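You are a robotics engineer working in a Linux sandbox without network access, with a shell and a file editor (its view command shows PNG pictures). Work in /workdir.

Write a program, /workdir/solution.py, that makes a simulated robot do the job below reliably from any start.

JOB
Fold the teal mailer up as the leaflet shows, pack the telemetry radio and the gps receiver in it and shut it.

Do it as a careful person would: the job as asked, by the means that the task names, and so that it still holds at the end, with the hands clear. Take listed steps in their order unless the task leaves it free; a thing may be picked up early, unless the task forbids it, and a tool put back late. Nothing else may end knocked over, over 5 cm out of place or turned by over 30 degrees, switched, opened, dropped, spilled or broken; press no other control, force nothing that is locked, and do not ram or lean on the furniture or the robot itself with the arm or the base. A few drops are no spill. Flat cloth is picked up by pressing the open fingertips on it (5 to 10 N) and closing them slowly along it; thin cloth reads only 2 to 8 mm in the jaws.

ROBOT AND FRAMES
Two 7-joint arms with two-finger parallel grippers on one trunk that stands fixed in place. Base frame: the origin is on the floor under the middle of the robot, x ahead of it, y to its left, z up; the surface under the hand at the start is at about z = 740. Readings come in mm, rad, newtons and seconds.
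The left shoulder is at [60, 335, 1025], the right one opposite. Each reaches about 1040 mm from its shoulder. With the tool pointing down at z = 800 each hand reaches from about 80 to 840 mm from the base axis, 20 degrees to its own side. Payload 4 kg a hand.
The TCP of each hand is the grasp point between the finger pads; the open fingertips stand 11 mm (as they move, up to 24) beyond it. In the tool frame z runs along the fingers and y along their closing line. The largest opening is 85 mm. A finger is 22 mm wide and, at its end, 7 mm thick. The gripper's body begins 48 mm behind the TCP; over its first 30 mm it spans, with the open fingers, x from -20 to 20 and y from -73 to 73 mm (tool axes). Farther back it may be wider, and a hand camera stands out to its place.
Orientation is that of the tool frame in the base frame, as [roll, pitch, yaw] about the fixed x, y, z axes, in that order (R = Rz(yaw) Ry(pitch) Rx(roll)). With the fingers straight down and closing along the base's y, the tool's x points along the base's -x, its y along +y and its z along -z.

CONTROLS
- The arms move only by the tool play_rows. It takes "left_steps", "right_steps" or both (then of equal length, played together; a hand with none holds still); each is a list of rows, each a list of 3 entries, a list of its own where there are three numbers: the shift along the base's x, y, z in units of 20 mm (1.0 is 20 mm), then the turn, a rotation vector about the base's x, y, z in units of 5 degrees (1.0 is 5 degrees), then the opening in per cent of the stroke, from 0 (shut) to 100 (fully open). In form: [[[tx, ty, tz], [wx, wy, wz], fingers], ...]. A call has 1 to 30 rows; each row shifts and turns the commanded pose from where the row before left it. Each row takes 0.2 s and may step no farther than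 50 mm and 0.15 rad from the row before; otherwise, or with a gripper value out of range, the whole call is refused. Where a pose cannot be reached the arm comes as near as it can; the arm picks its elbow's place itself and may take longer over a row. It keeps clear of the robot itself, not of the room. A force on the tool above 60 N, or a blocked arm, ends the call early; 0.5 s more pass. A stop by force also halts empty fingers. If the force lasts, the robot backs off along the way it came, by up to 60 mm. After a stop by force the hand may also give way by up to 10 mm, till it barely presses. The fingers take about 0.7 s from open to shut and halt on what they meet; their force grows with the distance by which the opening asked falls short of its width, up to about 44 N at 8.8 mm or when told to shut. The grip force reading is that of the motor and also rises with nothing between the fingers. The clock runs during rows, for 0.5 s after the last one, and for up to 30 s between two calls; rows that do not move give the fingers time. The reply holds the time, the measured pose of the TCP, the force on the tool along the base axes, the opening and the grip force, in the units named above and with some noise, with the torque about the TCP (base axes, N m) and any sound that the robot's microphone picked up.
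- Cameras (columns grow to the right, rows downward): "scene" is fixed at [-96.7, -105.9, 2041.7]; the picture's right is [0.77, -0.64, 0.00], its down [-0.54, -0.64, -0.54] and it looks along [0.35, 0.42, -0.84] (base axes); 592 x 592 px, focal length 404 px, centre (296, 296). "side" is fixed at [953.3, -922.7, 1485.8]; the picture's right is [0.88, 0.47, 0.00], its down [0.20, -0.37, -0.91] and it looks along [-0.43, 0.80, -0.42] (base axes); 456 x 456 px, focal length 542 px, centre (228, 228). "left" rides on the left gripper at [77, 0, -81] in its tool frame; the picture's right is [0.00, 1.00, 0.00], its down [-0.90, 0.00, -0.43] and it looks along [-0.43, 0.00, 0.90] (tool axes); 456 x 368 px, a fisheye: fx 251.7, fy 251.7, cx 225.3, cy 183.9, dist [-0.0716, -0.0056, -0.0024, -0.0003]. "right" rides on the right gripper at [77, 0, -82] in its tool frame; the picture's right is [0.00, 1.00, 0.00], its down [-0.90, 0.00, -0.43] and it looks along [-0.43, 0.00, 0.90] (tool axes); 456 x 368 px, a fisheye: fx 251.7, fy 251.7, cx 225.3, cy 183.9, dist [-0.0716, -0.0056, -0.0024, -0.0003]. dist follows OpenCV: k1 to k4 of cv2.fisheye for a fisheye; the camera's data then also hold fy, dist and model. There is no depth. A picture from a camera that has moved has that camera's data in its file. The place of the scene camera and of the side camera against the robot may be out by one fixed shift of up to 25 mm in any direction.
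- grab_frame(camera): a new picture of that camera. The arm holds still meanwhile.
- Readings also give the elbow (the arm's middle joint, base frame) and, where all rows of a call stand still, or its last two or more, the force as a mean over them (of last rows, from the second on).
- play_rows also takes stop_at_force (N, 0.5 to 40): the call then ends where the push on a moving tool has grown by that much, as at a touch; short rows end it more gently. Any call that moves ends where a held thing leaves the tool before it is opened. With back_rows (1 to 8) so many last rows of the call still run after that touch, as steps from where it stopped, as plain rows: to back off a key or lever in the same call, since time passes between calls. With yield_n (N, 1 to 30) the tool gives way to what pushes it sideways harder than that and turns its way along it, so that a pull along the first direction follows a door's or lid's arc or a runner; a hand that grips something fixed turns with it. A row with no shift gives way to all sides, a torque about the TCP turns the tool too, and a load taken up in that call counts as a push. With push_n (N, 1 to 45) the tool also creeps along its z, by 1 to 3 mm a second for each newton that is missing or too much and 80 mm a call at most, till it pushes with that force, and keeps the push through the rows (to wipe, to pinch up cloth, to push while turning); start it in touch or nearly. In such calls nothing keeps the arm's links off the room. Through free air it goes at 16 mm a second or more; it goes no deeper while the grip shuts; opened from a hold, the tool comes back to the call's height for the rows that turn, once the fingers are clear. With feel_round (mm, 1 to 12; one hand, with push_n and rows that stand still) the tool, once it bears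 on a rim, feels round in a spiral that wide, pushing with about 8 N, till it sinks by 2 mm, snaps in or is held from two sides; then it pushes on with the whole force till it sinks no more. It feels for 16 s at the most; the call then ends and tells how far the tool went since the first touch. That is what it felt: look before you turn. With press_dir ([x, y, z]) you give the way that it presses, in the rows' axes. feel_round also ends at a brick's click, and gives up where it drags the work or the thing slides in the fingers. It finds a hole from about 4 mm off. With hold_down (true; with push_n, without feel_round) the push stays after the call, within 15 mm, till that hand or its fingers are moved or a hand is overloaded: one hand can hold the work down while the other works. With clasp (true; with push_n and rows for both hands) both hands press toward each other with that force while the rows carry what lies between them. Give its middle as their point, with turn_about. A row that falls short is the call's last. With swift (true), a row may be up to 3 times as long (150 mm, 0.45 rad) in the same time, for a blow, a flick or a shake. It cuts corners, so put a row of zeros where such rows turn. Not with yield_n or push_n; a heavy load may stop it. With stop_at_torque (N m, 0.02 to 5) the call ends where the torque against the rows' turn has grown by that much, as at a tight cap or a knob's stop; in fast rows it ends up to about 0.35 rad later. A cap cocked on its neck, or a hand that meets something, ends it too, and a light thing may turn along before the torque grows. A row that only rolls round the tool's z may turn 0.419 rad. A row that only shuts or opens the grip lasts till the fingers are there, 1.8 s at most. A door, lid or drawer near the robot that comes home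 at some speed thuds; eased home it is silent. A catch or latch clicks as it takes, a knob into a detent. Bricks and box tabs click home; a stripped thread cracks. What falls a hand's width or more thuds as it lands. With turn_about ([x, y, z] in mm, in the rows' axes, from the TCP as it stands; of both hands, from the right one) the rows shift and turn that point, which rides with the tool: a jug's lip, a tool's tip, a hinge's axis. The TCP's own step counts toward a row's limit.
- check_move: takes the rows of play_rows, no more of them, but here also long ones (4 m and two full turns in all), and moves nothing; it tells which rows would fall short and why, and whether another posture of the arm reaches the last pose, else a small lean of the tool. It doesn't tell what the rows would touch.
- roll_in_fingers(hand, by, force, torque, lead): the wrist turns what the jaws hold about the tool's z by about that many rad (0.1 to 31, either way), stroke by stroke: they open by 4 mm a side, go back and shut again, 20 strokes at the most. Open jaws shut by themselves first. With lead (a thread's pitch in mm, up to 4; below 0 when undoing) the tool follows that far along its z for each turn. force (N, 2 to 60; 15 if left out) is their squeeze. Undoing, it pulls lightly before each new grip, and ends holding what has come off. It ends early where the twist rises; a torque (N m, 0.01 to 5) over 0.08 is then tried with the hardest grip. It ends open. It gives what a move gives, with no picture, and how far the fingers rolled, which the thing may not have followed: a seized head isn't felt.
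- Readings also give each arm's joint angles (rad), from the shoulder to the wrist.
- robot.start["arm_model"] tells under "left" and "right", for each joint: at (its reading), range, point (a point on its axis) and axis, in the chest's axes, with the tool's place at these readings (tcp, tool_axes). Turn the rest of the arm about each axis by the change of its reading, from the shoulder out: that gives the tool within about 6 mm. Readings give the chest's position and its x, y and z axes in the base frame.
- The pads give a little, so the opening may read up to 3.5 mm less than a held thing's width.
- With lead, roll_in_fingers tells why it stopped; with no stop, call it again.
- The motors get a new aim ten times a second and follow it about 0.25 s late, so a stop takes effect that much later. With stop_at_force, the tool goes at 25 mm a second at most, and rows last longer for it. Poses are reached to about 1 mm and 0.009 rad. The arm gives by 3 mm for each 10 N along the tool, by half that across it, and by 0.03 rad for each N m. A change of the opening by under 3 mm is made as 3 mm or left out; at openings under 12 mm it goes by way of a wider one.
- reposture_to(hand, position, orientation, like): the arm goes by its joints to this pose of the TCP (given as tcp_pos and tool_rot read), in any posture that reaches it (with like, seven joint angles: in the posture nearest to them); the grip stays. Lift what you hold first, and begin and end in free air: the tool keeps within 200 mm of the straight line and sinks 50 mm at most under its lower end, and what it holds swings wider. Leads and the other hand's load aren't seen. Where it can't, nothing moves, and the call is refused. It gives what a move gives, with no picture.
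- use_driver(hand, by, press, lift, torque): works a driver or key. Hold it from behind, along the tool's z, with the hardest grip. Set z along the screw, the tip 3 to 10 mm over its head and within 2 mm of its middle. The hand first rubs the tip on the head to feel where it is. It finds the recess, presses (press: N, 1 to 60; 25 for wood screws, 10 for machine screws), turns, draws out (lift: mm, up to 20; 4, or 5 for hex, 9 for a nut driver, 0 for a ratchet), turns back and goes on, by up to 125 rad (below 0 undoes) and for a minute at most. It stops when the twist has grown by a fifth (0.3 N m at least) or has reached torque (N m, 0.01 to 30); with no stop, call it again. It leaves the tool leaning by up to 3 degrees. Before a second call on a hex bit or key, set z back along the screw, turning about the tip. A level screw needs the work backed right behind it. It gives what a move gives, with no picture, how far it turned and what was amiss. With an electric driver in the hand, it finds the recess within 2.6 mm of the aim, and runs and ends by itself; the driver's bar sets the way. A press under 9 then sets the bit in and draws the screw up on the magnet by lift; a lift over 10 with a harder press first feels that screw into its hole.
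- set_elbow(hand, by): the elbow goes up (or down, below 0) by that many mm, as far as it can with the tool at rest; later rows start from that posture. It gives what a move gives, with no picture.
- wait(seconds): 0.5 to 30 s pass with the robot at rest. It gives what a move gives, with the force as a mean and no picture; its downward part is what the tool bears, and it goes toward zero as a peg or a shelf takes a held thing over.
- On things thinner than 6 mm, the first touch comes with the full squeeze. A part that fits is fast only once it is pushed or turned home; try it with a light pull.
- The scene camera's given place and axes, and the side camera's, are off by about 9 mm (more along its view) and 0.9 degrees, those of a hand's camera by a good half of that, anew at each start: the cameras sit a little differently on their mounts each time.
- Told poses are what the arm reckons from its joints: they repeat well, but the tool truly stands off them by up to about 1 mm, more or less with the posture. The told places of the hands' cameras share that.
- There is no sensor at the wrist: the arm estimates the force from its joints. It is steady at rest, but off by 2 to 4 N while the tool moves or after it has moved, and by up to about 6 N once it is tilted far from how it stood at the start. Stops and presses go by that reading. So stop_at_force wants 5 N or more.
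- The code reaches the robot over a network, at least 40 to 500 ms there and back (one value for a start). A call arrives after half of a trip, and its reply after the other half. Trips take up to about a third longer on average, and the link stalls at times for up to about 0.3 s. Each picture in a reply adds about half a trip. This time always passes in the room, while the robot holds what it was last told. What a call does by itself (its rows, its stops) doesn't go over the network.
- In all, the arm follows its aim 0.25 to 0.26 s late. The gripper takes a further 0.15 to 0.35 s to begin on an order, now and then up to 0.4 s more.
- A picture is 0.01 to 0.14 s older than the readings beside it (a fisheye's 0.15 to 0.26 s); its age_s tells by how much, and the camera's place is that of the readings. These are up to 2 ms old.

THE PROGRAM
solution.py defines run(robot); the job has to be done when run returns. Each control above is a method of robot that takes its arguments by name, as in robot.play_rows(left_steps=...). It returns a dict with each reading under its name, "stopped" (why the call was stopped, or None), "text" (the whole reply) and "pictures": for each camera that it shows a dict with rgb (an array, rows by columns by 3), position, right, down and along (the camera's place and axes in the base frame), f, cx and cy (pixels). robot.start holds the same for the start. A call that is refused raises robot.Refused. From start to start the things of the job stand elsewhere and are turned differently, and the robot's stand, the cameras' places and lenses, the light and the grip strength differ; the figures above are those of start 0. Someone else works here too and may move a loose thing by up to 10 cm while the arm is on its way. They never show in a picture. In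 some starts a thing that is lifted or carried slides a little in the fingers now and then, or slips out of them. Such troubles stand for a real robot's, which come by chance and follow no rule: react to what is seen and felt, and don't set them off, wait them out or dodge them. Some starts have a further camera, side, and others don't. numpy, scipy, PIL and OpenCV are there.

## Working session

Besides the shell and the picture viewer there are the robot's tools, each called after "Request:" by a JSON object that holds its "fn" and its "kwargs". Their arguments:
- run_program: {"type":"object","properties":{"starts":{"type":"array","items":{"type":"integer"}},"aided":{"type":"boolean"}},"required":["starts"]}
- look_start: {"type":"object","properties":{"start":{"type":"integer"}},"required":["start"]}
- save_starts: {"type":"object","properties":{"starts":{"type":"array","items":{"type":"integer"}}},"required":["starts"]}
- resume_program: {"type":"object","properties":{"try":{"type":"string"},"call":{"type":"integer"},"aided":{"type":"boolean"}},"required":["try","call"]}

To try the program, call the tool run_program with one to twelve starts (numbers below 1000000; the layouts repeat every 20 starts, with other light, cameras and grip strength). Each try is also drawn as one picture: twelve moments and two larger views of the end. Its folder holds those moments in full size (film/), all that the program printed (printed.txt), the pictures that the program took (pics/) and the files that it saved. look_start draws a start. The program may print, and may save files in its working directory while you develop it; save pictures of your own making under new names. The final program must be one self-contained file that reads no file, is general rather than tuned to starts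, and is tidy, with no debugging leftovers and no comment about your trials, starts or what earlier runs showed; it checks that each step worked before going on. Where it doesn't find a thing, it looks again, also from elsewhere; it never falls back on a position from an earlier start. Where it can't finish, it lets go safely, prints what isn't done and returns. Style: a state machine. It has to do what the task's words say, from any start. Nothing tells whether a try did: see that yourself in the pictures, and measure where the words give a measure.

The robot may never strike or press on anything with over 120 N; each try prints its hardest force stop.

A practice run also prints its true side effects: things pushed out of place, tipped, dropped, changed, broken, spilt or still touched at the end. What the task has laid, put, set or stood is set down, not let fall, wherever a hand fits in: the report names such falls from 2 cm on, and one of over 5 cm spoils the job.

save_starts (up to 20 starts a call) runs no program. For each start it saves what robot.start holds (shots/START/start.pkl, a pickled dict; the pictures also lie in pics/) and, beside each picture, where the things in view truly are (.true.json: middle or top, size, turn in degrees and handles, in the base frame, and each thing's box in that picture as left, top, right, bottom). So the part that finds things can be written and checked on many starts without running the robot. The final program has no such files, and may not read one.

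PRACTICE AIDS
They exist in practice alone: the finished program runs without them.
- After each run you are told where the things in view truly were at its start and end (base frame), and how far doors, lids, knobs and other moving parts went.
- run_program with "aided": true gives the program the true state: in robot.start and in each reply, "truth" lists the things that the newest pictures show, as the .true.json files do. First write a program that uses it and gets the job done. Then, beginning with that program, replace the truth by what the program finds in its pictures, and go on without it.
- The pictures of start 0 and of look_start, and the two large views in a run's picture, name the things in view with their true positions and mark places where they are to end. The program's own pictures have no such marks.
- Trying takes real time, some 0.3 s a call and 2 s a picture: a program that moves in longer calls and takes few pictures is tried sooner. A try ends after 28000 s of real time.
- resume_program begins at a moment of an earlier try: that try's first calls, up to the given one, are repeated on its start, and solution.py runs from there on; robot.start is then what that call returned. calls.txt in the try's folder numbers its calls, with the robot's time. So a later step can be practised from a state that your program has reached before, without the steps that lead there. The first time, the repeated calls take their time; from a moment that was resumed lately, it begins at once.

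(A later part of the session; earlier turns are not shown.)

```bash
cd /workdir && cat src/d_bench.py src/e_strokes.py
```

```text
from c_sight import *
# ---------------------------------------------------------------- the bench and the loose things

CELL = 5.0
GRID = np.stack(np.meshgrid(np.arange(-650, 651, CELL), np.arange(100, 1001, CELL)), axis=-1)


def lifted(points, z):
    return np.concatenate([points, np.full(points.shape[:-1] + (1,), float(z))], axis=-1)


def on_grid(field, points):
    cells = (np.asarray(points, float)[..., :2] - GRID[0, 0]) / CELL
    values = ndimage.map_coordinates(field.astype(np.float32), cells.reshape(-1, 2).T[::-1], order=1)
    return values.reshape(cells.shape[:-1])


def footprint(shape):
    mask = np.zeros(GRID.shape[:2], np.uint8)
    for hull in shape.points(HULLS):
        cv2.fillPoly(mask, [np.round((hull[0, :, :2] - GRID[0, 0]) / CELL).astype(np.int32)], 1)
    return mask > 0


def distance_to(mask):
    return ndimage.distance_transform_edt(~mask) * CELL


def parts_of(mask, least):
    labels, count = ndimage.label(mask)
    return [labels == k for k in np.flatnonzero(np.bincount(labels.ravel()) >= least) if k > 0]


def convex(mask):
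    hull = cv2.convexHull(np.argwhere(mask)[:, ::-1].astype(np.int32))
    return cv2.fillConvexPoly(np.zeros(mask.shape, np.uint8), hull, 1) > 0


def vote(views, feature, points, shown=lambda view: np.ones(view.teal.shape)):
    """The share of the views that show a feature at each point."""
    yes = seen = 0
    for view in views:
        pixels = view.project(points)
        visible = view.read(shown(view), pixels)
        yes, seen = yes + visible * view.read(feature(view), pixels), seen + visible
    return yes / np.maximum(seen, min(len(views), 2.5))


def unhidden(view):
    return ~ndimage.binary_dilation(view.rgb.max(axis=2) < 0.3 * view.level, iterations=5)


def plain(view):
    return view.bare & (ndimage.gaussian_gradient_magnitude(np.log(view.rgb.min(axis=2) + 20), 1.0) < 0.018)


def blackish(view):
    return np.clip((0.85 - view.rgb.max(axis=2) / view.level) / 0.3, 0, 1) * view.neutral


class Bench:
    """For each spot, how far it lies within the table's edges, and how far from what must not be touched."""

    def __init__(self, views, shape):
        self.blank, ground = distance_to(footprint(shape)), lifted(GRID, 0)
        self.plain = vote(views, plain, ground, unhidden) > 0.55
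        self.printed = (vote(views, lambda view: view.teal, ground, unhidden) > 0.4) & (self.blank > 20)
        table = convex(self.stretch(self.plain))
        self.inland = distance_to(~table) - distance_to(table)
        self.mark_clutter([])

    def stretch(self, mask):
        """The wide parts of a mask that adjoin the blank."""
        cores = [part for part in parts_of(distance_to(~mask) > 22, 60) if self.blank[part].min() < 45]
        if not cores:
            raise Trouble('no bare table is seen round the mailer')
        return distance_to(np.logical_or.reduce(cores)) <= 27

    def mark_clutter(self, items):
        free = self.plain | (self.blank <= 12) | (self.inland <= 12)
        for item in items:
            free |= item.distance(GRID) < 20
        clutter = parts_of((self.inland > 12) & ~self.stretch(free) | self.printed, 60)
        self.clear = distance_to(np.logical_or.reduce(clutter)) if clutter else np.full(free.shape, 999.0)


Kind = namedtuple('Kind', 'name width back front')
RADIO = Kind('telemetry radio', 32.0, 29.5, 65.5)
GPS = Kind('gps receiver', 52.0, 26.0, 26.0)
ITEM_HEIGHT = 16.0


class Item(namedtuple('Item', 'kind pose')):
    """A thing to pack. Its pose is the middle of its body and the heading of its antenna, if it has one."""

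    def distance(self, points):
        local = placed(points, inverse(self.pose))
        radius = self.kind.width / 2
        along = local[..., 0] - np.clip(local[..., 0], radius - self.kind.back, self.kind.front - radius)
        return np.hypot(along, local[..., 1]) - radius


def spot_receiver(views, grid, cell, allowed):
    """The receiver is a dark disc with something else round it."""
    steps = cell * np.arange(-round(36 / cell), round(36 / cell) + 1)
    radius = np.hypot(*np.meshgrid(steps, steps))
    disc, ring = (radius < 26) * (radius + 10), (radius > 27) * (radius < 35.0)
    scores = []
    for view in views:
        pixels = view.project(grid)
        image = view.read(blackish(view), pixels)
        scores.append(cv2.filter2D(image, -1, disc / disc.sum())
                      - cv2.filter2D(np.where(view.sees(pixels), image, 1), -1, ring / ring.sum()))
    score = np.sort(scores, axis=0)[-3:].mean(axis=0) * allowed
    if score.max() < 0.42:
        return None
    return vec(*grid[np.unravel_index(score.argmax(), score.shape)][:2], 0)


def spot_radio(views, grid, cell, allowed):
    """The radio is an orange oblong with a black antenna at one end."""
    mask = ndimage.binary_closing((vote(views, lambda view: view.orange, grid) > 0.5) & allowed, iterations=2)
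    candidates = []
    for part in parts_of(ndimage.binary_fill_holes(mask), 1000 / cell ** 2):
        points = grid[part][:, :2]
        spread, axes = np.linalg.eigh(np.cov(points.T))
        wrong = np.abs(np.log(np.sqrt(12 * spread) / (RADIO.width + 2, 2 * RADIO.back + 2))).sum()
        candidates.append((wrong, *points.mean(axis=0), heading(axes[:, 1])))
    if not candidates or min(candidates)[0] > 0.6:
        return None
    pose = vec(*min(candidates)[1:])
    ends = placed([[(way * k, 0, grid[0, 0, 2]) for k in range(36, 62, 2)] for way in (1, -1)], pose)
    ahead, behind = vote(views, blackish, ends).sum(axis=1)
    return vec(*pose[:2], wrap(pose[2] + 180 * (behind > ahead)))


def spot(views, kind, centre, reach, bench, rest=0.0):
    """Find an item within some reach of a point, lying at some height over the table."""
    cell = max(1.0, reach / 200)
    steps = np.arange(-reach, reach, cell)
    grid = lifted(np.stack(np.meshgrid(centre[0] + steps, centre[1] + steps), axis=-1), rest + ITEM_HEIGHT / 2)
    pose = (spot_radio if kind == RADIO else spot_receiver)(views, grid, cell, on_grid(bench.inland, grid) > 0)
    return None if pose is None else Item(kind, pose)


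# ---------------------------------------------------------------- where to work

SHOULDER, WRIST_BEHIND_TIP = vec(335, 60, 285), 333.0
BLANK = Shape(vec(0, 0, 0), {})
BLANK_MIDDLE, BLANK_RADIUS = vec(0, 50), 233.0


def strain(way, side):
    """By how much a pose has the wrist too far from the shoulder or too near to it."""
    span = np.linalg.norm(way.tip - way.axes[:, 2] * WRIST_BEHIND_TIP - SHOULDER * (side, 1, 1))
    return max(span - 708, 290 - span, 0)


def shortfall(field, points, margin):
    return float(np.maximum(margin - on_grid(field, points), 0).max())


def outline(shape):
    return np.concatenate([hull[0, ::2, :2] for hull in shape.points(HULLS)])


def poses_between(start, end):
    """The blank's poses on its way, turning about its middle."""
    a, b, angle = placed(BLANK_MIDDLE, start), placed(BLANK_MIDDLE, end), wrap(end[2] - start[2])
    count = int(max(np.linalg.norm(b - a) / 10, abs(angle) / 3)) + 2
    return [about(a + k * (b - a), start[2] + k * angle) for k in np.linspace(0, 1, count)]


def about(middle, angle):
    return vec(*(middle - placed(BLANK_MIDDLE, (0, 0, angle))), wrap(angle))


def lid_station(bench):
    """Where the blank lies, and which hand works, while the lid is raised from beyond its far edge."""
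    rim = np.concatenate([outline(BLANK), [(x, 305) for x in range(-80, 81, 40)]])

    def cost(choice):
        side, pose = choice
        ways = {side: Way((-45, 290, 0), stance()), -side: Way((141, -23, 0), stance(45, 0, 180))}
        faults = (shortfall(bench.clear, placed(rim, pose), 12)
                  + shortfall(bench.inland, placed([(-side * 141, -45), (side * 88, -30)], pose), 10)
                  + sum(strain(way.on(hand).placed(pose), hand) for hand, way in ways.items()))
        return 5 * faults + 0.15 * abs(pose[0]) + 0.2 * abs(pose[1] - 400) + 2 * abs(pose[2])

    return min(((side, vec(x, y, -side * angle)) for side in HAND for x in range(-180, 181, 20)
                for y in range(320, 481, 10) for angle in (-6, 0, 6, 12, 18)), key=cost)


def wall_station(bench):
    """Where the mailer stands while its walls are folded, with table under the fingertips round it."""
    def cost(pose):
        faults = (shortfall(bench.clear, placed([(x, y) for x in (-250, 0, 250) for y in (0, 150)], pose), 25)
                  + shortfall(bench.inland, placed([(-240, 0), (240, 0), (-50, -128), (50, -128)], pose), 8))
        return 5 * faults + 0.15 * abs(pose[0]) + 0.5 * abs(pose[1] - 495) + 2 * abs(pose[2])

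    return min((vec(x, y, angle) for x in range(-120, 121, 10) for y in range(465, 536, 10)
                for angle in range(-12, 13, 4)), key=cost)


def route(bench, shape, goal):
    """Poses to slide the mailer through: straight there, or by way of a spot with room to turn."""
    def room(start, end):
        return min(on_grid(bench.clear, outline(Shape(pose, shape.angles))).min() for pose in poses_between(start, end))

    if abs(wrap(goal[2] - shape.pose[2])) < 15 or room(shape.pose, goal) >= min(20, room(shape.pose, shape.pose)):
        return [goal]
    middle = (placed(BLANK_MIDDLE, shape.pose) + placed(BLANK_MIDDLE, goal)) / 2
    faults = np.maximum(BLANK_RADIUS + 25 - bench.clear, 0) + np.maximum(150 - bench.inland, 0)
    hub = GRID.reshape(-1, 2)[np.argmin(5 * faults + np.linalg.norm(GRID - middle, axis=-1))]
    return [about(hub, shape.pose[2]), about(hub, goal[2]), goal]


def elbow_room(shape, legs, stations):
    """For each spot, the room left by the mailer's way and by the fingers round it at its stations."""
    poses = [pose for start, end in zip([shape.pose] + legs, legs) for pose in poses_between(start, end)]
    swept = np.logical_or.reduce([footprint(Shape(pose, shape.angles)) for pose in poses + [shape.pose]])
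    worked = np.logical_or.reduce([footprint(Shape(pose, shape.angles)) for pose in stations])
    return np.minimum(distance_to(swept) - 20, distance_to(worked) - 45)
from d_bench import *
# ---------------------------------------------------------------- strokes, in the mailer's frame

Move = namedtuple('Move', 'ways step pause')
POST = eye(vec(0, 10, 20), stance(42, 0, 180), 385)
CORNER = Way((200, -25, 160), stance(12, 0, -105))
WALL_X, WALL_TOP = 84.5, 61.7


def move(*ways, step=40.0, pause=0.0):
    return Move(list(ways), step, pause)


def standing(x, y, axes, gap=0.0, height=CARD):
    """The pose in which the fingertips' lowest corner rests on a surface."""
    return Way((x, y, height + tip_radius(axes, UP, gap)), axes, gap)


def touching(angles, name, x, y, axes, clear=0.0):
    """The pose in which the shut fingertips touch a panel's underside."""
    point, normal = underside(angles, name, x, y)
    return Way(point + normal * (tip_radius(axes, normal) + clear), axes)


def hooking(angles, name, x, y, axes, gap, clear=0.0):
    """The pose in which the finger nearer to the front wall touches a panel's underside."""
    point, normal = underside(angles, name, x, y)
    back = axes[:, 1] * np.sign(axes[1, 1])
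    stand_off = FINGER_HALF_WIDTH * abs(normal @ axes[:, 0]) + FINGER_THICKNESS / 2 * abs(normal @ back) + clear
    return Way(point + normal * stand_off + back * (gap + FINGER_THICKNESS) / 2, axes, gap)


def pry(hinge, out, length, axes, gap, bite, top):
    """Bear on the cut edge of a flat panel and rise, so that friction lifts it and its crease takes a set."""
    hinge, out = vec(*hinge, -0.5), vec(*out, 0)

    def edge(angle):
        reach = FINGER_HALF_WIDTH + (length - bite) * cosd(angle)
        return Way(hinge + out * reach + UP * (length - bite / 2) * sind(angle), axes, gap)

    start, away = Way(hinge + out * (length + 17), axes, gap), edge(top).by(*30 * out)
    return [move(start.by(z=90)), move(start.by(z=15), start), move(edge(0), edge(0), step=8),
            move(*map(edge, np.linspace(0, top, 8)[1:]), step=15), move(away.by(z=5), away.by(z=70))]


def lift_tuck():
    return [move(Way((150, 200, 150), stance(), 70))] + pry((0, 217.5), (0, 1), 52.5, stance(), 70, 12, 45) + [
        move(Way((200, 200, 150), stance(), 70))]


def lift_side():
    return pry((151, 0), (1, 0), 60, stance(camera=180), 0, 11, 50)


def fold_back(dwell):
    """Swing the lid up by its raised edge, slide down its back and overbend the back wall.

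    The way down is a zigzag, so that friction acts along the creases and does not buckle the lid's.
    """
    axes, x = stance(), -45

    def edge(angle):
        height = CARD / 2 + 213.6 * sind(angle + 4.3) - 16 - angle / 10
        return Way((x, 54 + 207.6 * cosd(angle + 4.3) + FINGER_HALF_WIDTH, max(1, height)), axes)

    def face(angle, radius, aside=0):
        return touching({'back': angle}, 'back', x + aside, 54 + radius, axes)

    over = ((90, 190), (100, 188), (110, 185), (115, 172, 80), (119, 156), (122, 136, 80), (125, 112), (128, 84, 80),
            (135, 46))
    back = (130, 60), (122, 110), (115, 160), (103, 185), (90, 190), (72, 190)
    return [move(Way((150, 200, 150), axes), Way((x, 290, 80), axes)), move(Way((x, 287, 1), axes)),
            move(*map(edge, (0, 3, 6, 10, 15, 20)), step=10), move(*map(edge, (28, 36, 44, 52, 60, 70, 80)), step=16),
            move(*(face(*at) for at in over), step=25), move(face(150, 46), step=5, pause=dwell),
            move(*(face(*at) for at in back), step=25),
            move(Way((x, 130, 250), axes), Way((220, 60, 250), axes))]


def fold_front(dwell):
    axes, x = stance(12, -90), 35
    low = tip_radius(axes, UP) + 1

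    def edge(angle):
        return Way((x, -62.1 - 54.5 * cosd(angle), max(low, 58.5 * sind(angle) - 12.65)), axes)

    def face(angle):
        return touching({'front': angle}, 'front', x, -100, axes)

    return pry((14, -54), (0, -1), 58.5, stance(), 70, 14, 42) + [
        move(Way((x, -140, 60), axes), Way((x, -128, low), axes)),
        move(*map(edge, (14, 25, 40, 55, 70)), *map(face, (85, 100, 115, 130)), step=10),
        move(face(150), step=5, pause=dwell), move(*map(face, (130, 110, 90, 70)), step=15),
        move(Way((x + 60, -110, 120), stance()))]


def fold_ear(angles, end, dwell):
    """Swing the ear of the front or the back wall in, and overbend it."""
    name = end + ' ear', RIGHT

    def face(angle, clear=0.0):
        if end == 'front':
            return touching({**angles, name: angle}, name, 117, -76, stance(8), clear)
        return touching({**angles, name: angle}, name, 117, 72, stance(max(38, 48 - angle / 8), 10 - angle / 3), clear)

    start, last = face(0, 10), face(60)
    come = [start.by(20, -10, 80)] if end == 'front' else [start.by(120, -40, 110), start.by(60, 10, 50)]
    leave = Way(last.tip + (30, -10, 80), stance()) if end == 'front' else Way(last.tip + (60, -20, 70), stance(20))
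    return [move(*come), move(start),
            move(*map(face, (0, 20, 40, 60, 80, 100, 120, 140, 155, 168)), step=10, pause=dwell),
            move(*map(face, (150, 125, 100, 75, 60)), step=15), move(leave)]


def right_back(angles, top):
    """Push the back wall upright again, by the top of the lid."""
    def face(angle, clear=0.0):
        return touching({'back': angle, 'tuck': 15}, 'tuck', 45, 234, axes, clear)

    axes = stance(30, 0, -110)
    start, last = face(min(angles['back'] - 4, 72), 10), face(76)
    return [move(Way((200, 10, 200), axes), Way((190, start.tip[1], 230), axes), start.by(50, 0, 20)), move(start),
            move(face(80), face(90), face(top + 6), step=12, pause=3), move(last, step=25),
            move(last.by(40, 0, 50), Way((190, 80, 230), axes), Way((200, -30, 170), axes))]


def right_front(angles, top):
    def face(angle, clear=0.0):
        return touching({'front': angle}, 'front', 55, -96, stance(8), clear)

    start, last = face(min(angles['front'] - 6, 70), 8), face(74)
    return [move(start.by(20, 0, 80)), move(start), move(face(80), face(top), step=8, pause=3),
            move(last, last.by(20, 0, 80), step=20)]


def rolled(outer, curl):
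    """The three creases of a side wall, as the top and the inner wall share a curl between them."""
    top = min(curl / 5, 12) + max(0, curl - 140) * 1.95
    return {('outer', RIGHT): outer, ('top', RIGHT): top, ('inner', RIGHT): curl - top}


def roll_side():
    """Raise the side wall by its edge, back it with the outer finger and curl it over with the inner one."""
    def across(lean):
        return vec(cosd(lean), 0, -sind(lean))

    def edge(outer, bite=5):
        axes = stance(25)
        point, normal = underside(rolled(outer, 20), ('inner', RIGHT), 211 - bite, 0)
        tip = point + axes[:, 2] * 14 + across(25) * 8
        return Way((tip[0], 0, max(tip[2], tip_radius(axes, UP) + 1)), axes)

    def inner_finger(outer, curl, lean, radius):
        point, normal = underside(rolled(outer, curl), ('inner', RIGHT), 154.2 + radius, 0)
        return point + normal * FINGER_THICKNESS / 2 * abs(normal @ across(lean))

    def pushing(outer, curl, lean, gap, radius):
        tip = inner_finger(outer, curl, lean, radius) + across(lean) * (gap + FINGER_THICKNESS) / 2
        return Way(tip, stance(lean), gap)

    def pinching(curl, height, radius=43):
        lean = 30.0
        for _ in range(4):
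            inner, outer = inner_finger(90, curl, lean, radius), vec(89.7 + 3.6 * cosd(lean), 0, height)
            lean = np.degrees(np.arctan2(inner[2] - outer[2], outer[0] - inner[0]))
        return Way((inner + outer) / 2, stance(lean), np.linalg.norm(outer - inner) - FINGER_THICKNESS)

    start = edge(0, -12)
    rising = ((52, 30, 28, 0, 38), (62, 36, 28, 20, 36), (68, 40, 28, 45, 36), (72, 42, 28, 72, 36),
              (76, 45, 42, 72, 38), (82, 50, 54, 72, 40))
    curling = (75, 31), (90, 33), (105, 33), (120, 31), (135, 29), (148, 27, 41), (160, 25, 40), (170, 23, 39)
    return [move(start.by(10, 0, 120)), move(start.by(5, 0, 20), start),
            move(*map(edge, (0, 5, 10, 20, 30, 40)), step=10),
            move(*(pushing(*at) for at in rising), pinching(60, 28), step=6),
            move(*(pinching(*at) for at in curling), step=5)]


def seat_side(depth):
    """Squeeze the doubled wall, then press its top with the palm till the tabs click into their slots."""
    shut, over = Way((WALL_X, 0, 22), stance(10, -90)), Way((WALL_X, 25, 31), stance(43, -90), 16)
    down = over.by(z=-depth)
    return [move(*[shut] * 5), move(*[shut.by(gap=16)] * 2), move(over),
            move(over.by(z=-17), down, down, step=3), move(*[down.by(gap=0)] * 3), move(*[down] * 3),
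            move(over.by(z=-5), over.by(z=-5, gap=30), Way((WALL_X, 5, 95), stance(20, -90), 30), step=20)]


def pinch_wall():
    over = Way((WALL_X, -5, 32), stance(12, -90), 30)
    return [move(over.by(0, -10, 68)), move(over, over.by(gap=0), over.by(z=-3, gap=0), step=25)]


WING_AXES = stance(72, 0, 180)


def wing_hook(angles, angle, clear=0.0):
    return hooking({'back': angles['back'], ('wing', RIGHT): angle}, ('wing', RIGHT), 110, 158, WING_AXES, 62, clear)


def fold_wing(angles, dwell):
    """Swing the wing forward and pinch it flat against the lid."""
    start, pinch = wing_hook(angles, -35, 6), Way((47, 53, 106), WING_AXES)
    return [move(start.by(70, 5, 20)), move(start),
            move(*(wing_hook(angles, angle) for angle in range(0, 141, 20)), step=10),
            move(*[pinch.by(2, -3, gap=24)] * 2, *[pinch] * 3, step=10, pause=dwell)]


def leave_wing(angles):
    return [move(Way((49, 49, 106), WING_AXES, 30), *(wing_hook(angles, angle) for angle in (140, 115, 90, 70)), step=15),
            move(Way((200, 50, 150), WING_AXES, 62))]


TUCK_AXES = stance(12, 0, 180)


def tuck_hook(angles, angle, x, gap=60, clear=0.0):
    return hooking({'back': angles['back'], 'tuck': angle}, 'tuck', x, 254, TUCK_AXES, gap, clear)


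def fold_tuck(angles, dwell):
    start, last = tuck_hook(angles, 0, 28, clear=8), tuck_hook(angles, 40, 28)
    return [move(Way((180, 0, 200), stance(20, 0, -135), 60), Way((130, 100, 260), TUCK_AXES, 60), start.by(z=45)),
            move(start), move(*(tuck_hook(angles, a, 28) for a in (20, 40, 60, 80, 100, 112)), step=10, pause=dwell),
            move(*(tuck_hook(angles, a, 28) for a in (90, 65, 40)), last.by(z=40), step=15),
            move(Way((190, -20, 240), stance(20, 0, -150), 60))]


def lid_axes(lean):
    return turn((1, 0, 0), lean) @ TUCK_AXES


def lower_lid(angles):
    """Hold the tuck flap bent under the lid between the fingers, and lead it in behind the front wall."""
    def wedge(lid, tuck, lean):
        axes, bent = lid_axes(lean), {'back': angles['back'], 'lid': lid, 'tuck': tuck}
        back = axes[:, 1] * np.sign(axes[1, 1])
        flap = underside(bent, 'tuck', 30, 255.5)[0]
        point, normal = underside(bent, 'lid', 30, 150)
        gap = (point - flap) @ normal / (back @ normal)
        return Way(flap + back * gap / 2, axes, gap)

    start = tuck_hook(angles, 40, 30)
    arc = ((12, 121, -6), (20, 121, -2), (30, 121, 4), (40, 121, 10), (50, 121, 16), (56, 121, 19), (61, 121, 22),
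           (66, 118, 23))
    return [move(Way((170, 50, 230), stance(35, 0, 180), 60), start.by(z=30)), move(start),
            move(*(tuck_hook(angles, a, 30, 60 - (a - 55) / 3) for a in (55, 70, 85, 100)),
                 wedge(3, 112, -5), wedge(6, 120, -8), *(wedge(*at) for at in arc), step=8)]


def press_lid(angles):
    def top(lid, lean, along):
        axes = lid_axes(lean)
        point = underside({'back': angles['back'], 'lid': lid}, 'lid', 30, 113 + along)[0]
        return Way(point - axes[:, 1] * np.sign(axes[1, 1]) * 22, axes, 44)

    last = top(93, 12, 76)
    return [move(*[top(69, 20, 72)] * 2, step=8), move(*(top(lid, 12, 76) for lid in (75, 81, 87, 93)), step=6, pause=4),
            move(last.by(z=80))]
```

```bash
cd /workdir && cat src/f_job.py
```

```text
from e_strokes import *
# ---------------------------------------------------------------- taking hold of the items

HOME = Way((300, 460, 300), stance(camera=-125), STROKE)
HOME_JOINTS = (-0.65, 0.4, -1.05, 1.55, 0.35, 1.4, 2.1)
OVERVIEWS = Way((430, 400, 310), stance(camera=-125), STROKE), Way((170, 370, 310), stance(), STROKE)
INSPECTIONS = (eye(vec(40, 580, 0), stance(15, -90), 350), eye(vec(0, 490, 0), stance(25, -45, -135), 290),
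               eye(vec(0, 510, 0), stance(22, 0, 180), 330))
PACKING_LEAN = {RADIO: 12.0, GPS: 19.0}
GRIP_AHEAD = {RADIO: 9.0, GPS: 0.0}


def grip_on(item, camera, lean, rest=0.0):
    """The hand shut on an item, with its camera at a heading and its wrist leant that way."""
    x, y = placed((GRIP_AHEAD[item.kind], 0), item.pose)
    return standing(x, y, stance(lean, camera, camera), item.kind.width, rest + 3.5)


def opened(way, gap):
    """The same pose of the wrist with another opening."""
    return Way(way.tcp + way.axes[:, 2] * tip_reach(gap), way.axes, gap)


def inward(way, side):
    """How far the camera is turned inward from the way to the shoulder, near which the wrist's roll ends."""
    to_shoulder = heading(SHOULDER * (side, 1, 1) - way.tip)
    return (side * (to_shoulder - heading(way.axes[:, 0])) + 90) % 360 - 90


def hand_balls(way):
    """Centres and radii of balls that roughly fill a hand."""
    balls = [(0, 0, -110, 44), (0, 0, -180, 50), (81, 0, -90, 28)]
    for sign in (1, -1):
        balls += [(0, sign * (way.gap / 2 + 2), 10, 10), (0, sign * (way.gap / 2 + 15), -28, 18), (0, sign * 48, -68, 21)]
    balls = np.array(balls)
    return way.tcp + balls[:, :3] @ way.axes.T, balls[:, 3]


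# ---------------------------------------------------------------- the job

TRIES = {'slide': 24, 'check': 12, 'survey': 8}


class Job:
    """A state machine. After each action the hands look, and what they see decides the next state."""

    def __init__(self, robot):
        self.arms = Arms(robot)
        self.mounts = {side: np.zeros(6) for side in HAND}
        self.shape, self.bench, self.views = Shape(vec(0, 500, 0), {}), None, []
        self.lid_side = self.lid_pose = self.wall_pose = None
        self.items, self.packed, self.seated = {}, set(), set()
        self.legs, self.packing_side, self.carrier = [], None, None
        self.state, self.tries, self.worked = ('survey',), Counter(), {}

    # ------------------------------------------------------------ moving

    def go(self, paths):
        self.arms.play({side: self.round_lid(side, path[0]) + path + path[-1:] for side, path in paths.items()}, free=True)

    def round_lid(self, side, goal):
        """A waypoint for a hand that turns its camera between inward and forward, clear of the raised lid."""
        ends = [way.placed(inverse(self.shape.pose)).on(side) for way in (self.arms.aim[side], goal)]
        inward_ends = sum(abs(heading(way.axes[:, 0])) > 150 for way in ends)
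        if self.flat() or inward_ends != 1 or min(way.tip[0] for way in ends) > 185:
            return []
        return [CORNER.by(gap=ends[1].gap).on(side).placed(self.shape.pose)]

    def perform(self, side, moves, afresh=True):
        for number, (ways, step, pause) in enumerate(moves):
            path = [way.on(side).placed(self.shape.pose) for way in ways]
            if afresh and number == 0:
                self.arms.play({side: self.round_lid(side, path[0]) + path}, step, free=True)
            else:
                self.arms.play({side: path}, step)
            if pause:
                self.arms.wait(pause)

    def press(self, ways, newtons):
        """Bear down from poses that just touch, and go on bearing down."""
        self.arms.play({side: [way.by(z=22)] for side, way in ways.items()}, free=True)
        if not self.arms.play({side: [way.by(z=4)] for side, way in ways.items()}, touch=14):
            raise Trouble('something lies under the fingertips')
        idle = {side: self.arms.force(side)[2] for side in ways}
        depth = dict.fromkeys(ways, 0.45 * newtons)
        for _ in range(3):
            self.arms.play({side: [way.by(z=-depth[side])] * 3 for side, way in ways.items()}, step=4)
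            missing = {side: newtons - self.arms.force(side)[2] + idle[side] for side in ways}
            if max(map(abs, missing.values())) < 4:
                break
            depth = {side: min(depth[side] + 0.5 * missing[side], 0.8 * newtons + 2) for side in ways}

    def hold(self, side, way, newtons, come=()):
        self.perform(side, [move(*come, way.by(z=60))])
        self.press({side: way.on(side).placed(self.shape.pose)}, newtons)

    def withdraw(self, *sides, away=(0, 0, 70)):
        """Let go, and draw away."""
        paths = {}
        for side in sides:
            aim, now = self.arms.aim[side], self.arms.measured(side)
            eased = aim.by(z=max(now.tip[2] - aim.tip[2], 0) + 3)
            if now.gap > aim.gap + 4:
                eased = opened(eased, min(now.gap + 16, STROKE))
            paths[side] = [eased] * 3 + [eased.by(z=6), eased.by(side * away[0], away[1], 6 + away[2])]
        self.arms.play(paths, step=25, free=True)

    def post(self, side):
        angle = np.clip(self.shape.pose[2], -12, 12) * (abs(self.shape.pose[2]) < 45)
        return POST.on(side).placed((*placed((0, 15), self.shape.pose), angle))

    def rest(self, *sides):
        self.go({side: [self.post(side)] for side in sides})

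    # ------------------------------------------------------------ looking

    def view(self, side):
        return View(self.arms.picture(side), side, self.mounts[side])

    def survey(self):
        """Look over the bench with both hands; the blank's known outline calibrates their cameras."""
        for side in HAND:
            here = self.arms.aim[side]
            try:
                self.go({side: [Way(HOME.on(side).tip, here.axes, STROKE)]})
            except Trouble:
                self.arms.settle(side)
        for side in HAND:
            self.arms.reposture(side, HOME.on(side), HOME_JOINTS)
        views = []
        for way in OVERVIEWS:
            self.go({side: [way.on(side)] for side in HAND})
            views += [self.view(side) for side in HAND]
        self.go({side: [HOME.on(side)] for side in HAND})
        if self.flat():
            for side in HAND:
                for way in INSPECTIONS:
                    self.go({side: [way.on(side)]})
                    views.append(self.view(side))
                self.go({side: [HOME.on(side)]})
            fit = search(views[2:], Shape(vec(0, 500, 0), self.shape.angles), 340, 180)
            fit = refine(views, fit.shape, calibrate=True, reaches=(12, 9, 5, 3, 2, 2))
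            if fit.edges < 600 or fit.share < 0.8:
                raise Trouble('the flat mailer is not seen clearly')
            self.shape, self.bench = fit.shape, Bench(views, fit.shape)
            self.find_items(views)
            self.bench.mark_clutter(self.items.values())
            self.lid_side, self.lid_pose = lid_station(self.bench)
            self.wall_pose, self.legs = wall_station(self.bench), []
        else:
            self.shape = search(views, self.shape, 200, 60).shape
            self.find_items(views)

    def find_items(self, views):
        for kind in {RADIO, GPS} - self.packed:
            item = spot(views, kind, (0, 550), 600, self.bench)
            if item:
                self.items[kind] = item
            else:
                self.items.pop(kind, None)

    def look(self, hopeful=True):
        """Measure the mailer's pose, and the creases that have just been worked."""
        self.rest(*HAND)
        self.views = [self.view(side) for side in HAND]
        loose = [] if self.flat() or self.seated else ['back', 'lid']
        self.shape = measure(self.views, self.shape.bent(self.worked) if hopeful else self.shape, {*self.worked, *loose})
        self.worked = {}

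    def check(self):
        self.look(hopeful=False)

    def flat(self):
        return bool(self.shape.angle('back') < 10)

    # ------------------------------------------------------------ sliding the mailer

    def off(self, pose):
        """How far the mailer is from a pose, in units of what is tolerated."""
        miss = self.shape.pose - pose
        return max(abs(miss[0]) / 16, abs(miss[1]) / 10, abs(wrap(miss[2])) / 3.5)

    def slide(self):
        """One stroke toward the next pose on the way: two hands drag the card, or one leads a finished wall."""
        start, end = self.shape.pose, self.legs[0]
        pivot = vec(0, 10 if self.flat() else -15)
        shift, angle = placed(pivot, end) - placed(pivot, start), wrap(end[2] - start[2])
        if self.flat() and abs(angle) > 50:
            end = poses_between(start, end)
            end = end[int(len(end) * 50 / abs(angle)) - 1]
            shift, angle = placed(pivot, end) - placed(pivot, start), wrap(end[2] - start[2])
        gain = 1.0 if self.seated else 1.12
        count = int(max(np.linalg.norm(shift) / 12, abs(angle) / 6)) + 3
        shares = gain * np.linspace(0, 1, count + 1)
        if self.seated:
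            side = min(self.seated)
            self.perform(side, pinch_wall())
            way = self.arms.aim[side].placed(inverse(start))
            self.arms.play({side: [way.placed(start + k * vec(*shift, angle)) for k in shares]})
            self.withdraw(side)
        else:
            radius, across = (105, -angle / 2) if self.flat() else (125, start[2])
            paths = {}
            for side in HAND:
                spots = [placed((side * radius, 0), (*(placed(pivot, start) + k * shift), across + k * angle)) for k in shares]
                axes = stance(camera=-90 - 20 * side)
                paths[side] = [standing(x, y, axes) for x, y in spots]
            self.go({side: [path[0].by(side * 40, 0, 110)] for side, path in paths.items()})
            self.press({side: path[0] for side, path in paths.items()}, 14)
            self.arms.play({side: [way.by(z=self.arms.aim[side].tip[2] - CARD) for way in path]
                            for side, path in paths.items()})
            self.withdraw(*HAND)
        self.shape = Shape(vec(*(placed(pivot, start) + shift - placed(pivot, (0, 0, end[2]))), end[2]), self.shape.angles)
        self.look()

    # ------------------------------------------------------------ folding

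    def dwell(self, seconds):
        return min(seconds * self.tries[self.state], 20)

    def hold_floor(self, side, newtons, y):
        axes = stance(28)
        self.hold(side, standing(55, y, axes), newtons, come=[Way((130, -10, 140), axes)])

    def bend_tuck(self):
        side, self.worked = self.lid_side, {'tuck': 19}
        self.hold(-side, standing(0, 135, stance(25, -90), STROKE), 32)
        self.perform(side, lift_tuck())
        self.withdraw(-side)
        self.look()

    def raise_lid(self):
        side, axes = self.lid_side, stance(45, 0, 180)
        self.worked = {'back': 84, 'lid': 3, 'tuck': 19}
        self.hold(-side, standing(141, -23, axes, 43), 25, come=[Way((200, -25, 90), axes, 43)])
        self.perform(side, fold_back(self.dwell(6)))
        self.withdraw(-side)
        self.look()

    def raise_front(self):
        self.worked = {'front': 82}
        self.hold_floor(RIGHT, 32, 8)
        self.perform(LEFT, fold_front(self.dwell(6)))
        self.withdraw(RIGHT)
        self.look()

    def bend_inner(self, side):
        axes, self.worked = stance(46), {('inner', side): 19}
        self.hold(-side, standing(-100, 0, axes), 32, come=[Way((60, -10, 150), axes), Way((-60, -5, 100), axes)])
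        self.perform(side, lift_side())
        self.withdraw(-side)
        self.look()

    def steady(self, side):
        """Keep the mailer in place with this hand while the other works on the other side."""
        if side in self.seated:
            self.perform(side, pinch_wall())
        else:
            self.hold_floor(side, 25, -8)

    def fold_ears(self, side):
        sag = 0 if self.seated else 12
        self.worked = {'back': self.shape.angle('back') - sag, 'front': self.shape.angle('front') - sag,
                       ('back ear', side): 92, ('front ear', side): 96}
        self.steady(-side)
        for end in ('back', 'front'):
            self.perform(side, fold_ear(self.shape.angles, end, self.dwell(4)))
        self.withdraw(-side)
        self.look()

    def right_walls(self, side):
        self.worked = {'back': 83, 'front': 83, 'lid': 3}
        self.steady(-side)
        top = 92 + 4 * self.tries[self.state]
        if self.shape.angle('back') < 81:
            self.perform(side, right_back(self.shape.angles, top))
        if self.shape.angle('front') < 81:
            self.perform(side, right_front(self.shape.angles, top))
        self.withdraw(-side)
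        self.look()

    def roll_wall(self, side):
        self.worked = {('outer', side): 90, ('top', side): 90, ('inner', side): 90, 'back': 89, 'front': 89, 'lid': 3}
        self.steady(-side)
        self.arms.heard = ''
        self.perform(side, roll_side() + seat_side(25 + 2 * min(self.tries[self.state], 3)))
        self.withdraw(-side)
        if self.arms.heard.count('click') >= 2:
            self.seated.add(side)
            self.shape = self.shape.bent({name: self.worked.pop(name) for name in (('top', side), ('inner', side))})
            self.shape = self.shape.bent({('front ear', side): 90, ('back ear', side): 90})
        self.look()

    # ------------------------------------------------------------ carrying

    def awkwardness(self, way, side, kind):
        """Zero for a pose that the arm takes easily, with the open hand clear of everything else."""
        centres, radii = hand_balls(opened(way, kind.width + 24))
        points = np.concatenate([hull[1] for hull in self.shape.points(HULLS)])
        points = points[points[:, 2] > 6]
        gaps = [on_grid(self.bench.clear, centres) + 0.4 * centres[:, 2] - radii - 10]
        if len(points):
            gaps.append(np.linalg.norm(centres[:, None] - points, axis=-1).min(axis=1) - radii - 5)
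        gaps += [np.hypot(np.maximum(item.distance(centres[:, :2]), 0), np.maximum(centres[:, 2] - ITEM_HEIGHT, 0))
                 - radii for item in self.items.values() if item.kind != kind]
        return (max(0, -np.min(gaps)) + max(strain(way, side), strain(way.by(z=60), side))
                + max(0, abs(inward(way, side) - 97) - 92))

    def best_grip(self, item, side, leans):
        cameras = item.pose[2] + vec(0, 180) if item.kind == RADIO else np.arange(-180, 180, 15)

        def cost(choice):
            way = grip_on(item, *choice)
            return self.awkwardness(way, side, item.kind) + 0.01 * abs(inward(way, side) - 40) + 0.01 * abs(choice[1])

        return min(((camera, lean) for camera in cameras for lean in leans), key=cost)

    def side_of(self, item):
        return RIGHT if item.pose[0] > self.shape.pose[0] else LEFT

    def pick(self, kind, side, leans):
        """Hover until the item lies where it is thought to, then grip it. Returns the camera's heading and the lean."""
        for _ in range(5):
            item = self.items[kind]
            camera, lean = self.best_grip(item, side, leans)
            grip = grip_on(item, camera, lean)
            ready = opened(grip, kind.width + 24)
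            if self.arms.aim[side].tip[2] > 120:
                self.go({side: [opened(ready, STROKE).by(z=130)]})
            self.go({side: [opened(ready, STROKE).by(z=55)]})
            seen = spot([self.view(side)], kind, item.pose, 140, self.bench)
            if seen is None:
                del self.items[kind]
                raise Trouble(f'the {kind.name} is not where it was')
            self.items[kind] = seen
            if np.linalg.norm(seen.pose[:2] - item.pose[:2]) < 12 and abs(wrap(seen.pose[2] - item.pose[2])) < 15:
                break
        else:
            raise Trouble(f'the {kind.name} does not lie still')
        camera += wrap(seen.pose[2] - item.pose[2])
        grip = grip_on(seen, camera, lean)
        ready = opened(grip, kind.width + 24)
        self.arms.play({side: [ready.by(z=22)]})
        if not self.arms.play({side: [ready]}, touch=12):
            raise Trouble(f'a finger comes down on something at the {kind.name}')
        self.arms.play({side: [opened(grip, kind.width - 10)] * 3})
        if abs(self.arms.width(side) - kind.width + 1) > 5:
            raise Trouble(f'the {kind.name} is not between the fingers')
        return camera, lean

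    def carry(self, kind, side, path):
        """Take what is held through poses of its grip, set it down at the last and let go."""
        path, self.carrier = [opened(way, kind.width - 10) for way in path], side
        held = self.arms.play({side: path[:-1] + [path[-1].by(z=10)]}, step=25, carrying=True)
        if not held or self.arms.width(side) < kind.width - 6:
            self.carrier = None
            del self.items[kind]
            raise Trouble(f'the {kind.name} has slipped out of the fingers')
        self.arms.play({side: [path[-1].by(z=-0.5)]}, touch=9)
        self.carrier = None
        free = opened(self.arms.aim[side], kind.width + 7)
        self.arms.play({side: [free] * 3})
        self.arms.play({side: [free.by(z=20), free.by(*(20 * UP - 85 * free.axes[:, 2]))]}, step=25, free=True)

    def room(self):
        stations = [self.lid_pose] * self.flat() + [self.wall_pose]
        legs = self.legs + [self.wall_pose] if self.flat() else self.legs
        return elbow_room(self.shape, legs, stations)

    @staticmethod
    def room_round(item, room):
        return float(np.min(room[item.distance(GRID) < CELL], initial=99))

    def park(self, kind):
        """Set an item down out of the way, where and how it can be taken for packing."""
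        side = self.side_of(self.items[kind])
        camera, lean = self.pick(kind, side, (0, 12, 24, -12))
        item, room = self.items[kind], self.room()
        spare = np.minimum.reduce([room - 30, self.bench.inland - 38, self.bench.clear - 75]
                                  + [other.distance(GRID) - 90 for other in self.items.values() if other is not item])
        span = np.linalg.norm(GRID - SHOULDER[:2] * (side, 1), axis=-1)
        costs = (6 * np.maximum(20 - spare, 0) + 3 * np.maximum(np.abs(span - 500) - 150, 0)
                 + 0.3 * np.linalg.norm(GRID - item.pose[:2], axis=-1))[::3, ::3]
        options = []
        for index in np.argsort(costs, axis=None)[:40]:
            place = GRID[::3, ::3].reshape(-1, 2)[index]
            blocked = shortfall(self.bench.clear, np.linspace(item.pose[:2], place, 20)[3:], 55)
            for angle in (20, 50, 80):
                toward = heading(SHOULDER[:2] * (side, 1) - place) - side * angle
                moved = Item(kind, vec(*place, wrap(item.pose[2] + toward - camera)))
                faults = (blocked + max(0, 5 - self.room_round(moved, room)) + max(0, 8 - self.room_round(moved, self.bench.inland))
                          + sum(self.awkwardness(grip_on(moved, toward, a), side, kind) for a in (lean, PACKING_LEAN[kind])))
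                options.append((costs.flat[index] + 6 * faults + 0.05 * abs(wrap(toward - camera)), toward, moved))
        _, toward, moved = min(options, key=lambda option: option[0])
        start, end = grip_on(item, camera, lean), grip_on(moved, toward, lean)
        self.carry(kind, side, [start.by(z=19), end.by(z=19), end])
        self.items[kind] = moved._replace(pose=moved.pose * (1, 1, kind == RADIO))
        self.look()

    def pack(self, kind):
        side = self.side_of(self.items[kind])
        camera, lean = self.pick(kind, side, (PACKING_LEAN[kind],))
        item = self.items[kind]
        if kind == RADIO:
            self.packing_side = side
            berth = standing(25.5, 3 + 3 * cosd(camera - item.pose[2]), stance(lean, -124, -124), kind.width, CARD + 3.5)
            berth = berth.on(side)
        else:
            berth = standing(26, 14, stance(lean, -125, -125), kind.width, CARD + 3.5).on(-self.packing_side)
        beside = Way((side * 230, -10, berth.tip[2] + 16), berth.axes, kind.width)
        path = [beside, beside.by(-side * 70, 0, 0), beside.by(-side * 70, 0, 54), berth.by(z=70), berth]
        self.carry(kind, side, [grip_on(item, camera, lean).by(z=19)] + [way.placed(self.shape.pose) for way in path])
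        self.look()
        views = [view for view in self.views if view.side * berth.tip[0] < 0]
        seen = spot(views, kind, self.shape.pose, 90, self.bench, CARD + 3)
        if seen is None:
            del self.items[kind]
            raise Trouble(f'the {kind.name} is not seen in the mailer')
        self.items[kind] = seen
        self.packed.add(kind)

    # ------------------------------------------------------------ shutting

    def hold_inside(self, side):
        way = standing(33, -29, stance(5)) if side != self.packing_side else standing(-34, -30, stance(18))
        self.hold(side, way, 30, come=[way.by(60, 0, 140), way.by(z=100)])

    def hold_corner(self, side, lean):
        way = standing(89.5, -32, stance(lean, -85), height=WALL_TOP)
        self.hold(side, way, 26, come=[Way((150, -20, 140), stance(15, -70))])

    def fold_first_wing(self):
        side = self.packing_side
        self.worked = {('wing', side): 102}
        self.hold_inside(-side)
        self.perform(side, fold_wing(self.shape.angles, self.dwell(4)) + leave_wing(self.shape.angles))
        self.withdraw(-side)
        self.look()

    def fold_wing_and_tuck(self):
        """The hand that folds the second wing keeps its pinch, so that the lid stands while the tuck flap is bent."""
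        side, angles = -self.packing_side, self.shape.angles
        self.worked = {'lid': 3, ('wing', side): 102, 'tuck': 57}
        self.hold_inside(-side)
        self.perform(side, fold_wing(angles, self.dwell(2)))
        self.arms.play({side: [self.arms.aim[side].by(z=-4)]})
        self.withdraw(-side)
        self.perform(-side, fold_tuck(angles, self.dwell(2)))
        self.hold_corner(-side, 22)
        self.perform(side, leave_wing(angles), afresh=False)
        self.withdraw(-side)
        self.look()

    def shut_lid(self):
        side, self.worked = RIGHT if self.shape.pose[0] > 0 else LEFT, {'lid': 90}
        self.hold_corner(-side, 42)
        self.perform(side, lower_lid(self.shape.angles))
        self.withdraw(-side, away=(30, 0, 0))
        self.perform(-side, [move(Way((175, -15, 110), stance(20, -50)))])
        self.rest(-side)
        self.perform(side, press_lid(self.shape.angles), afresh=False)
        self.shape = self.shape.bent({'tuck': 90, ('wing', LEFT): 92, ('wing', RIGHT): 92})
        self.look()

    # ------------------------------------------------------------ the states

    def next_step(self):
        """The first step of the leaflet that is not seen to be done."""
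        angle = self.shape.angle
        steps = [(('bend_tuck',), angle('tuck') > 11 or not self.flat()), (('raise_lid',), angle('back') > 60),
                 (('raise_front',), angle('front') > 60)]
        steps += [(('bend_inner', side), angle(('inner', side)) > 11) for side in (RIGHT, LEFT)]
        for side in (LEFT, RIGHT):
            steps += [(('fold_ears', side), min(angle((end + ' ear', side)) for end in ('front', 'back')) > 60),
                      (('right_walls', side), self.seated or min(angle('front'), angle('back')) > 79),
                      (('roll_wall', side), side in self.seated)]
        steps += [(('pack', kind), kind in self.packed) for kind in (RADIO, GPS)]
        if len(self.packed) == 2:
            steps += [(('fold_first_wing',), angle(('wing', self.packing_side)) > 85),
                      (('fold_wing_and_tuck',), angle(('wing', -self.packing_side)) > 85 and angle('tuck') > 40),
                      (('shut_lid',), angle('lid') > 86)]
        return next((step for step, done in steps if not done), None)

    def decide(self):
        if self.bench is None or len(self.items) < 2:
            return 'survey',
        step = self.next_step()
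        if step is None:
            return None
        station = self.lid_pose if self.flat() else self.wall_pose
        while self.legs and self.off(self.legs[0]) < (1 if len(self.legs) == 1 else 2):
            self.legs.pop(0)
        if not self.legs and self.off(station) > (1.2 if self.flat() else 2):
            self.legs = route(self.bench, self.shape, station)
        room = self.room()
        for kind, item in self.items.items():
            if kind not in self.packed and self.tries['park', kind] < 3:
                side = self.side_of(item)
                grip = grip_on(item, *self.best_grip(item, side, (PACKING_LEAN[kind],)))
                if self.room_round(item, room) < 0 or step == ('pack', kind) and self.awkwardness(grip, side, kind) > 0:
                    return 'park', kind
        return ('slide',) if self.legs else step

    def recover(self):
        """Set down what is held, let go and raise both hands."""
        for side in HAND:
            try:
                aim = self.arms.aim[side]
                if side == self.carrier:
                    self.carrier = None
                    self.arms.play({side: [aim.by(z=8 - aim.tip[2])]}, touch=9)
                if aim.tip[2] < 200:
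                    self.withdraw(side, away=-60 * aim.axes[:, 2] * (side, 1, 1))
                    self.go({side: [self.arms.aim[side].by(z=max(0, 220 - self.arms.aim[side].tip[2]))]})
            except Trouble:
                self.arms.settle(side)

    def run(self):
        while self.state:
            self.tries[self.state] += 1
            if self.tries[self.state] > TRIES.get(self.state[0], 4):
                print(f'Not done: "{describe(self.state)}" keeps failing, so the mailer is left unfinished.')
                return
            try:
                getattr(self, self.state[0])(*self.state[1:])
                self.state = self.decide()
            except Trouble as trouble:
                print(f'{describe(self.state)}: {trouble}')
                self.recover()
                self.state = ('survey',) if self.bench is None or self.state[0] in ('survey', 'check') else ('check',)
        print('The mailer is folded, packed and shut.')


def describe(state):
    return ' '.join([state[0].replace('_', ' ')] + [HAND.get(part) or part.name for part in state[1:]])


def run(robot):
    Job(robot).run()
```

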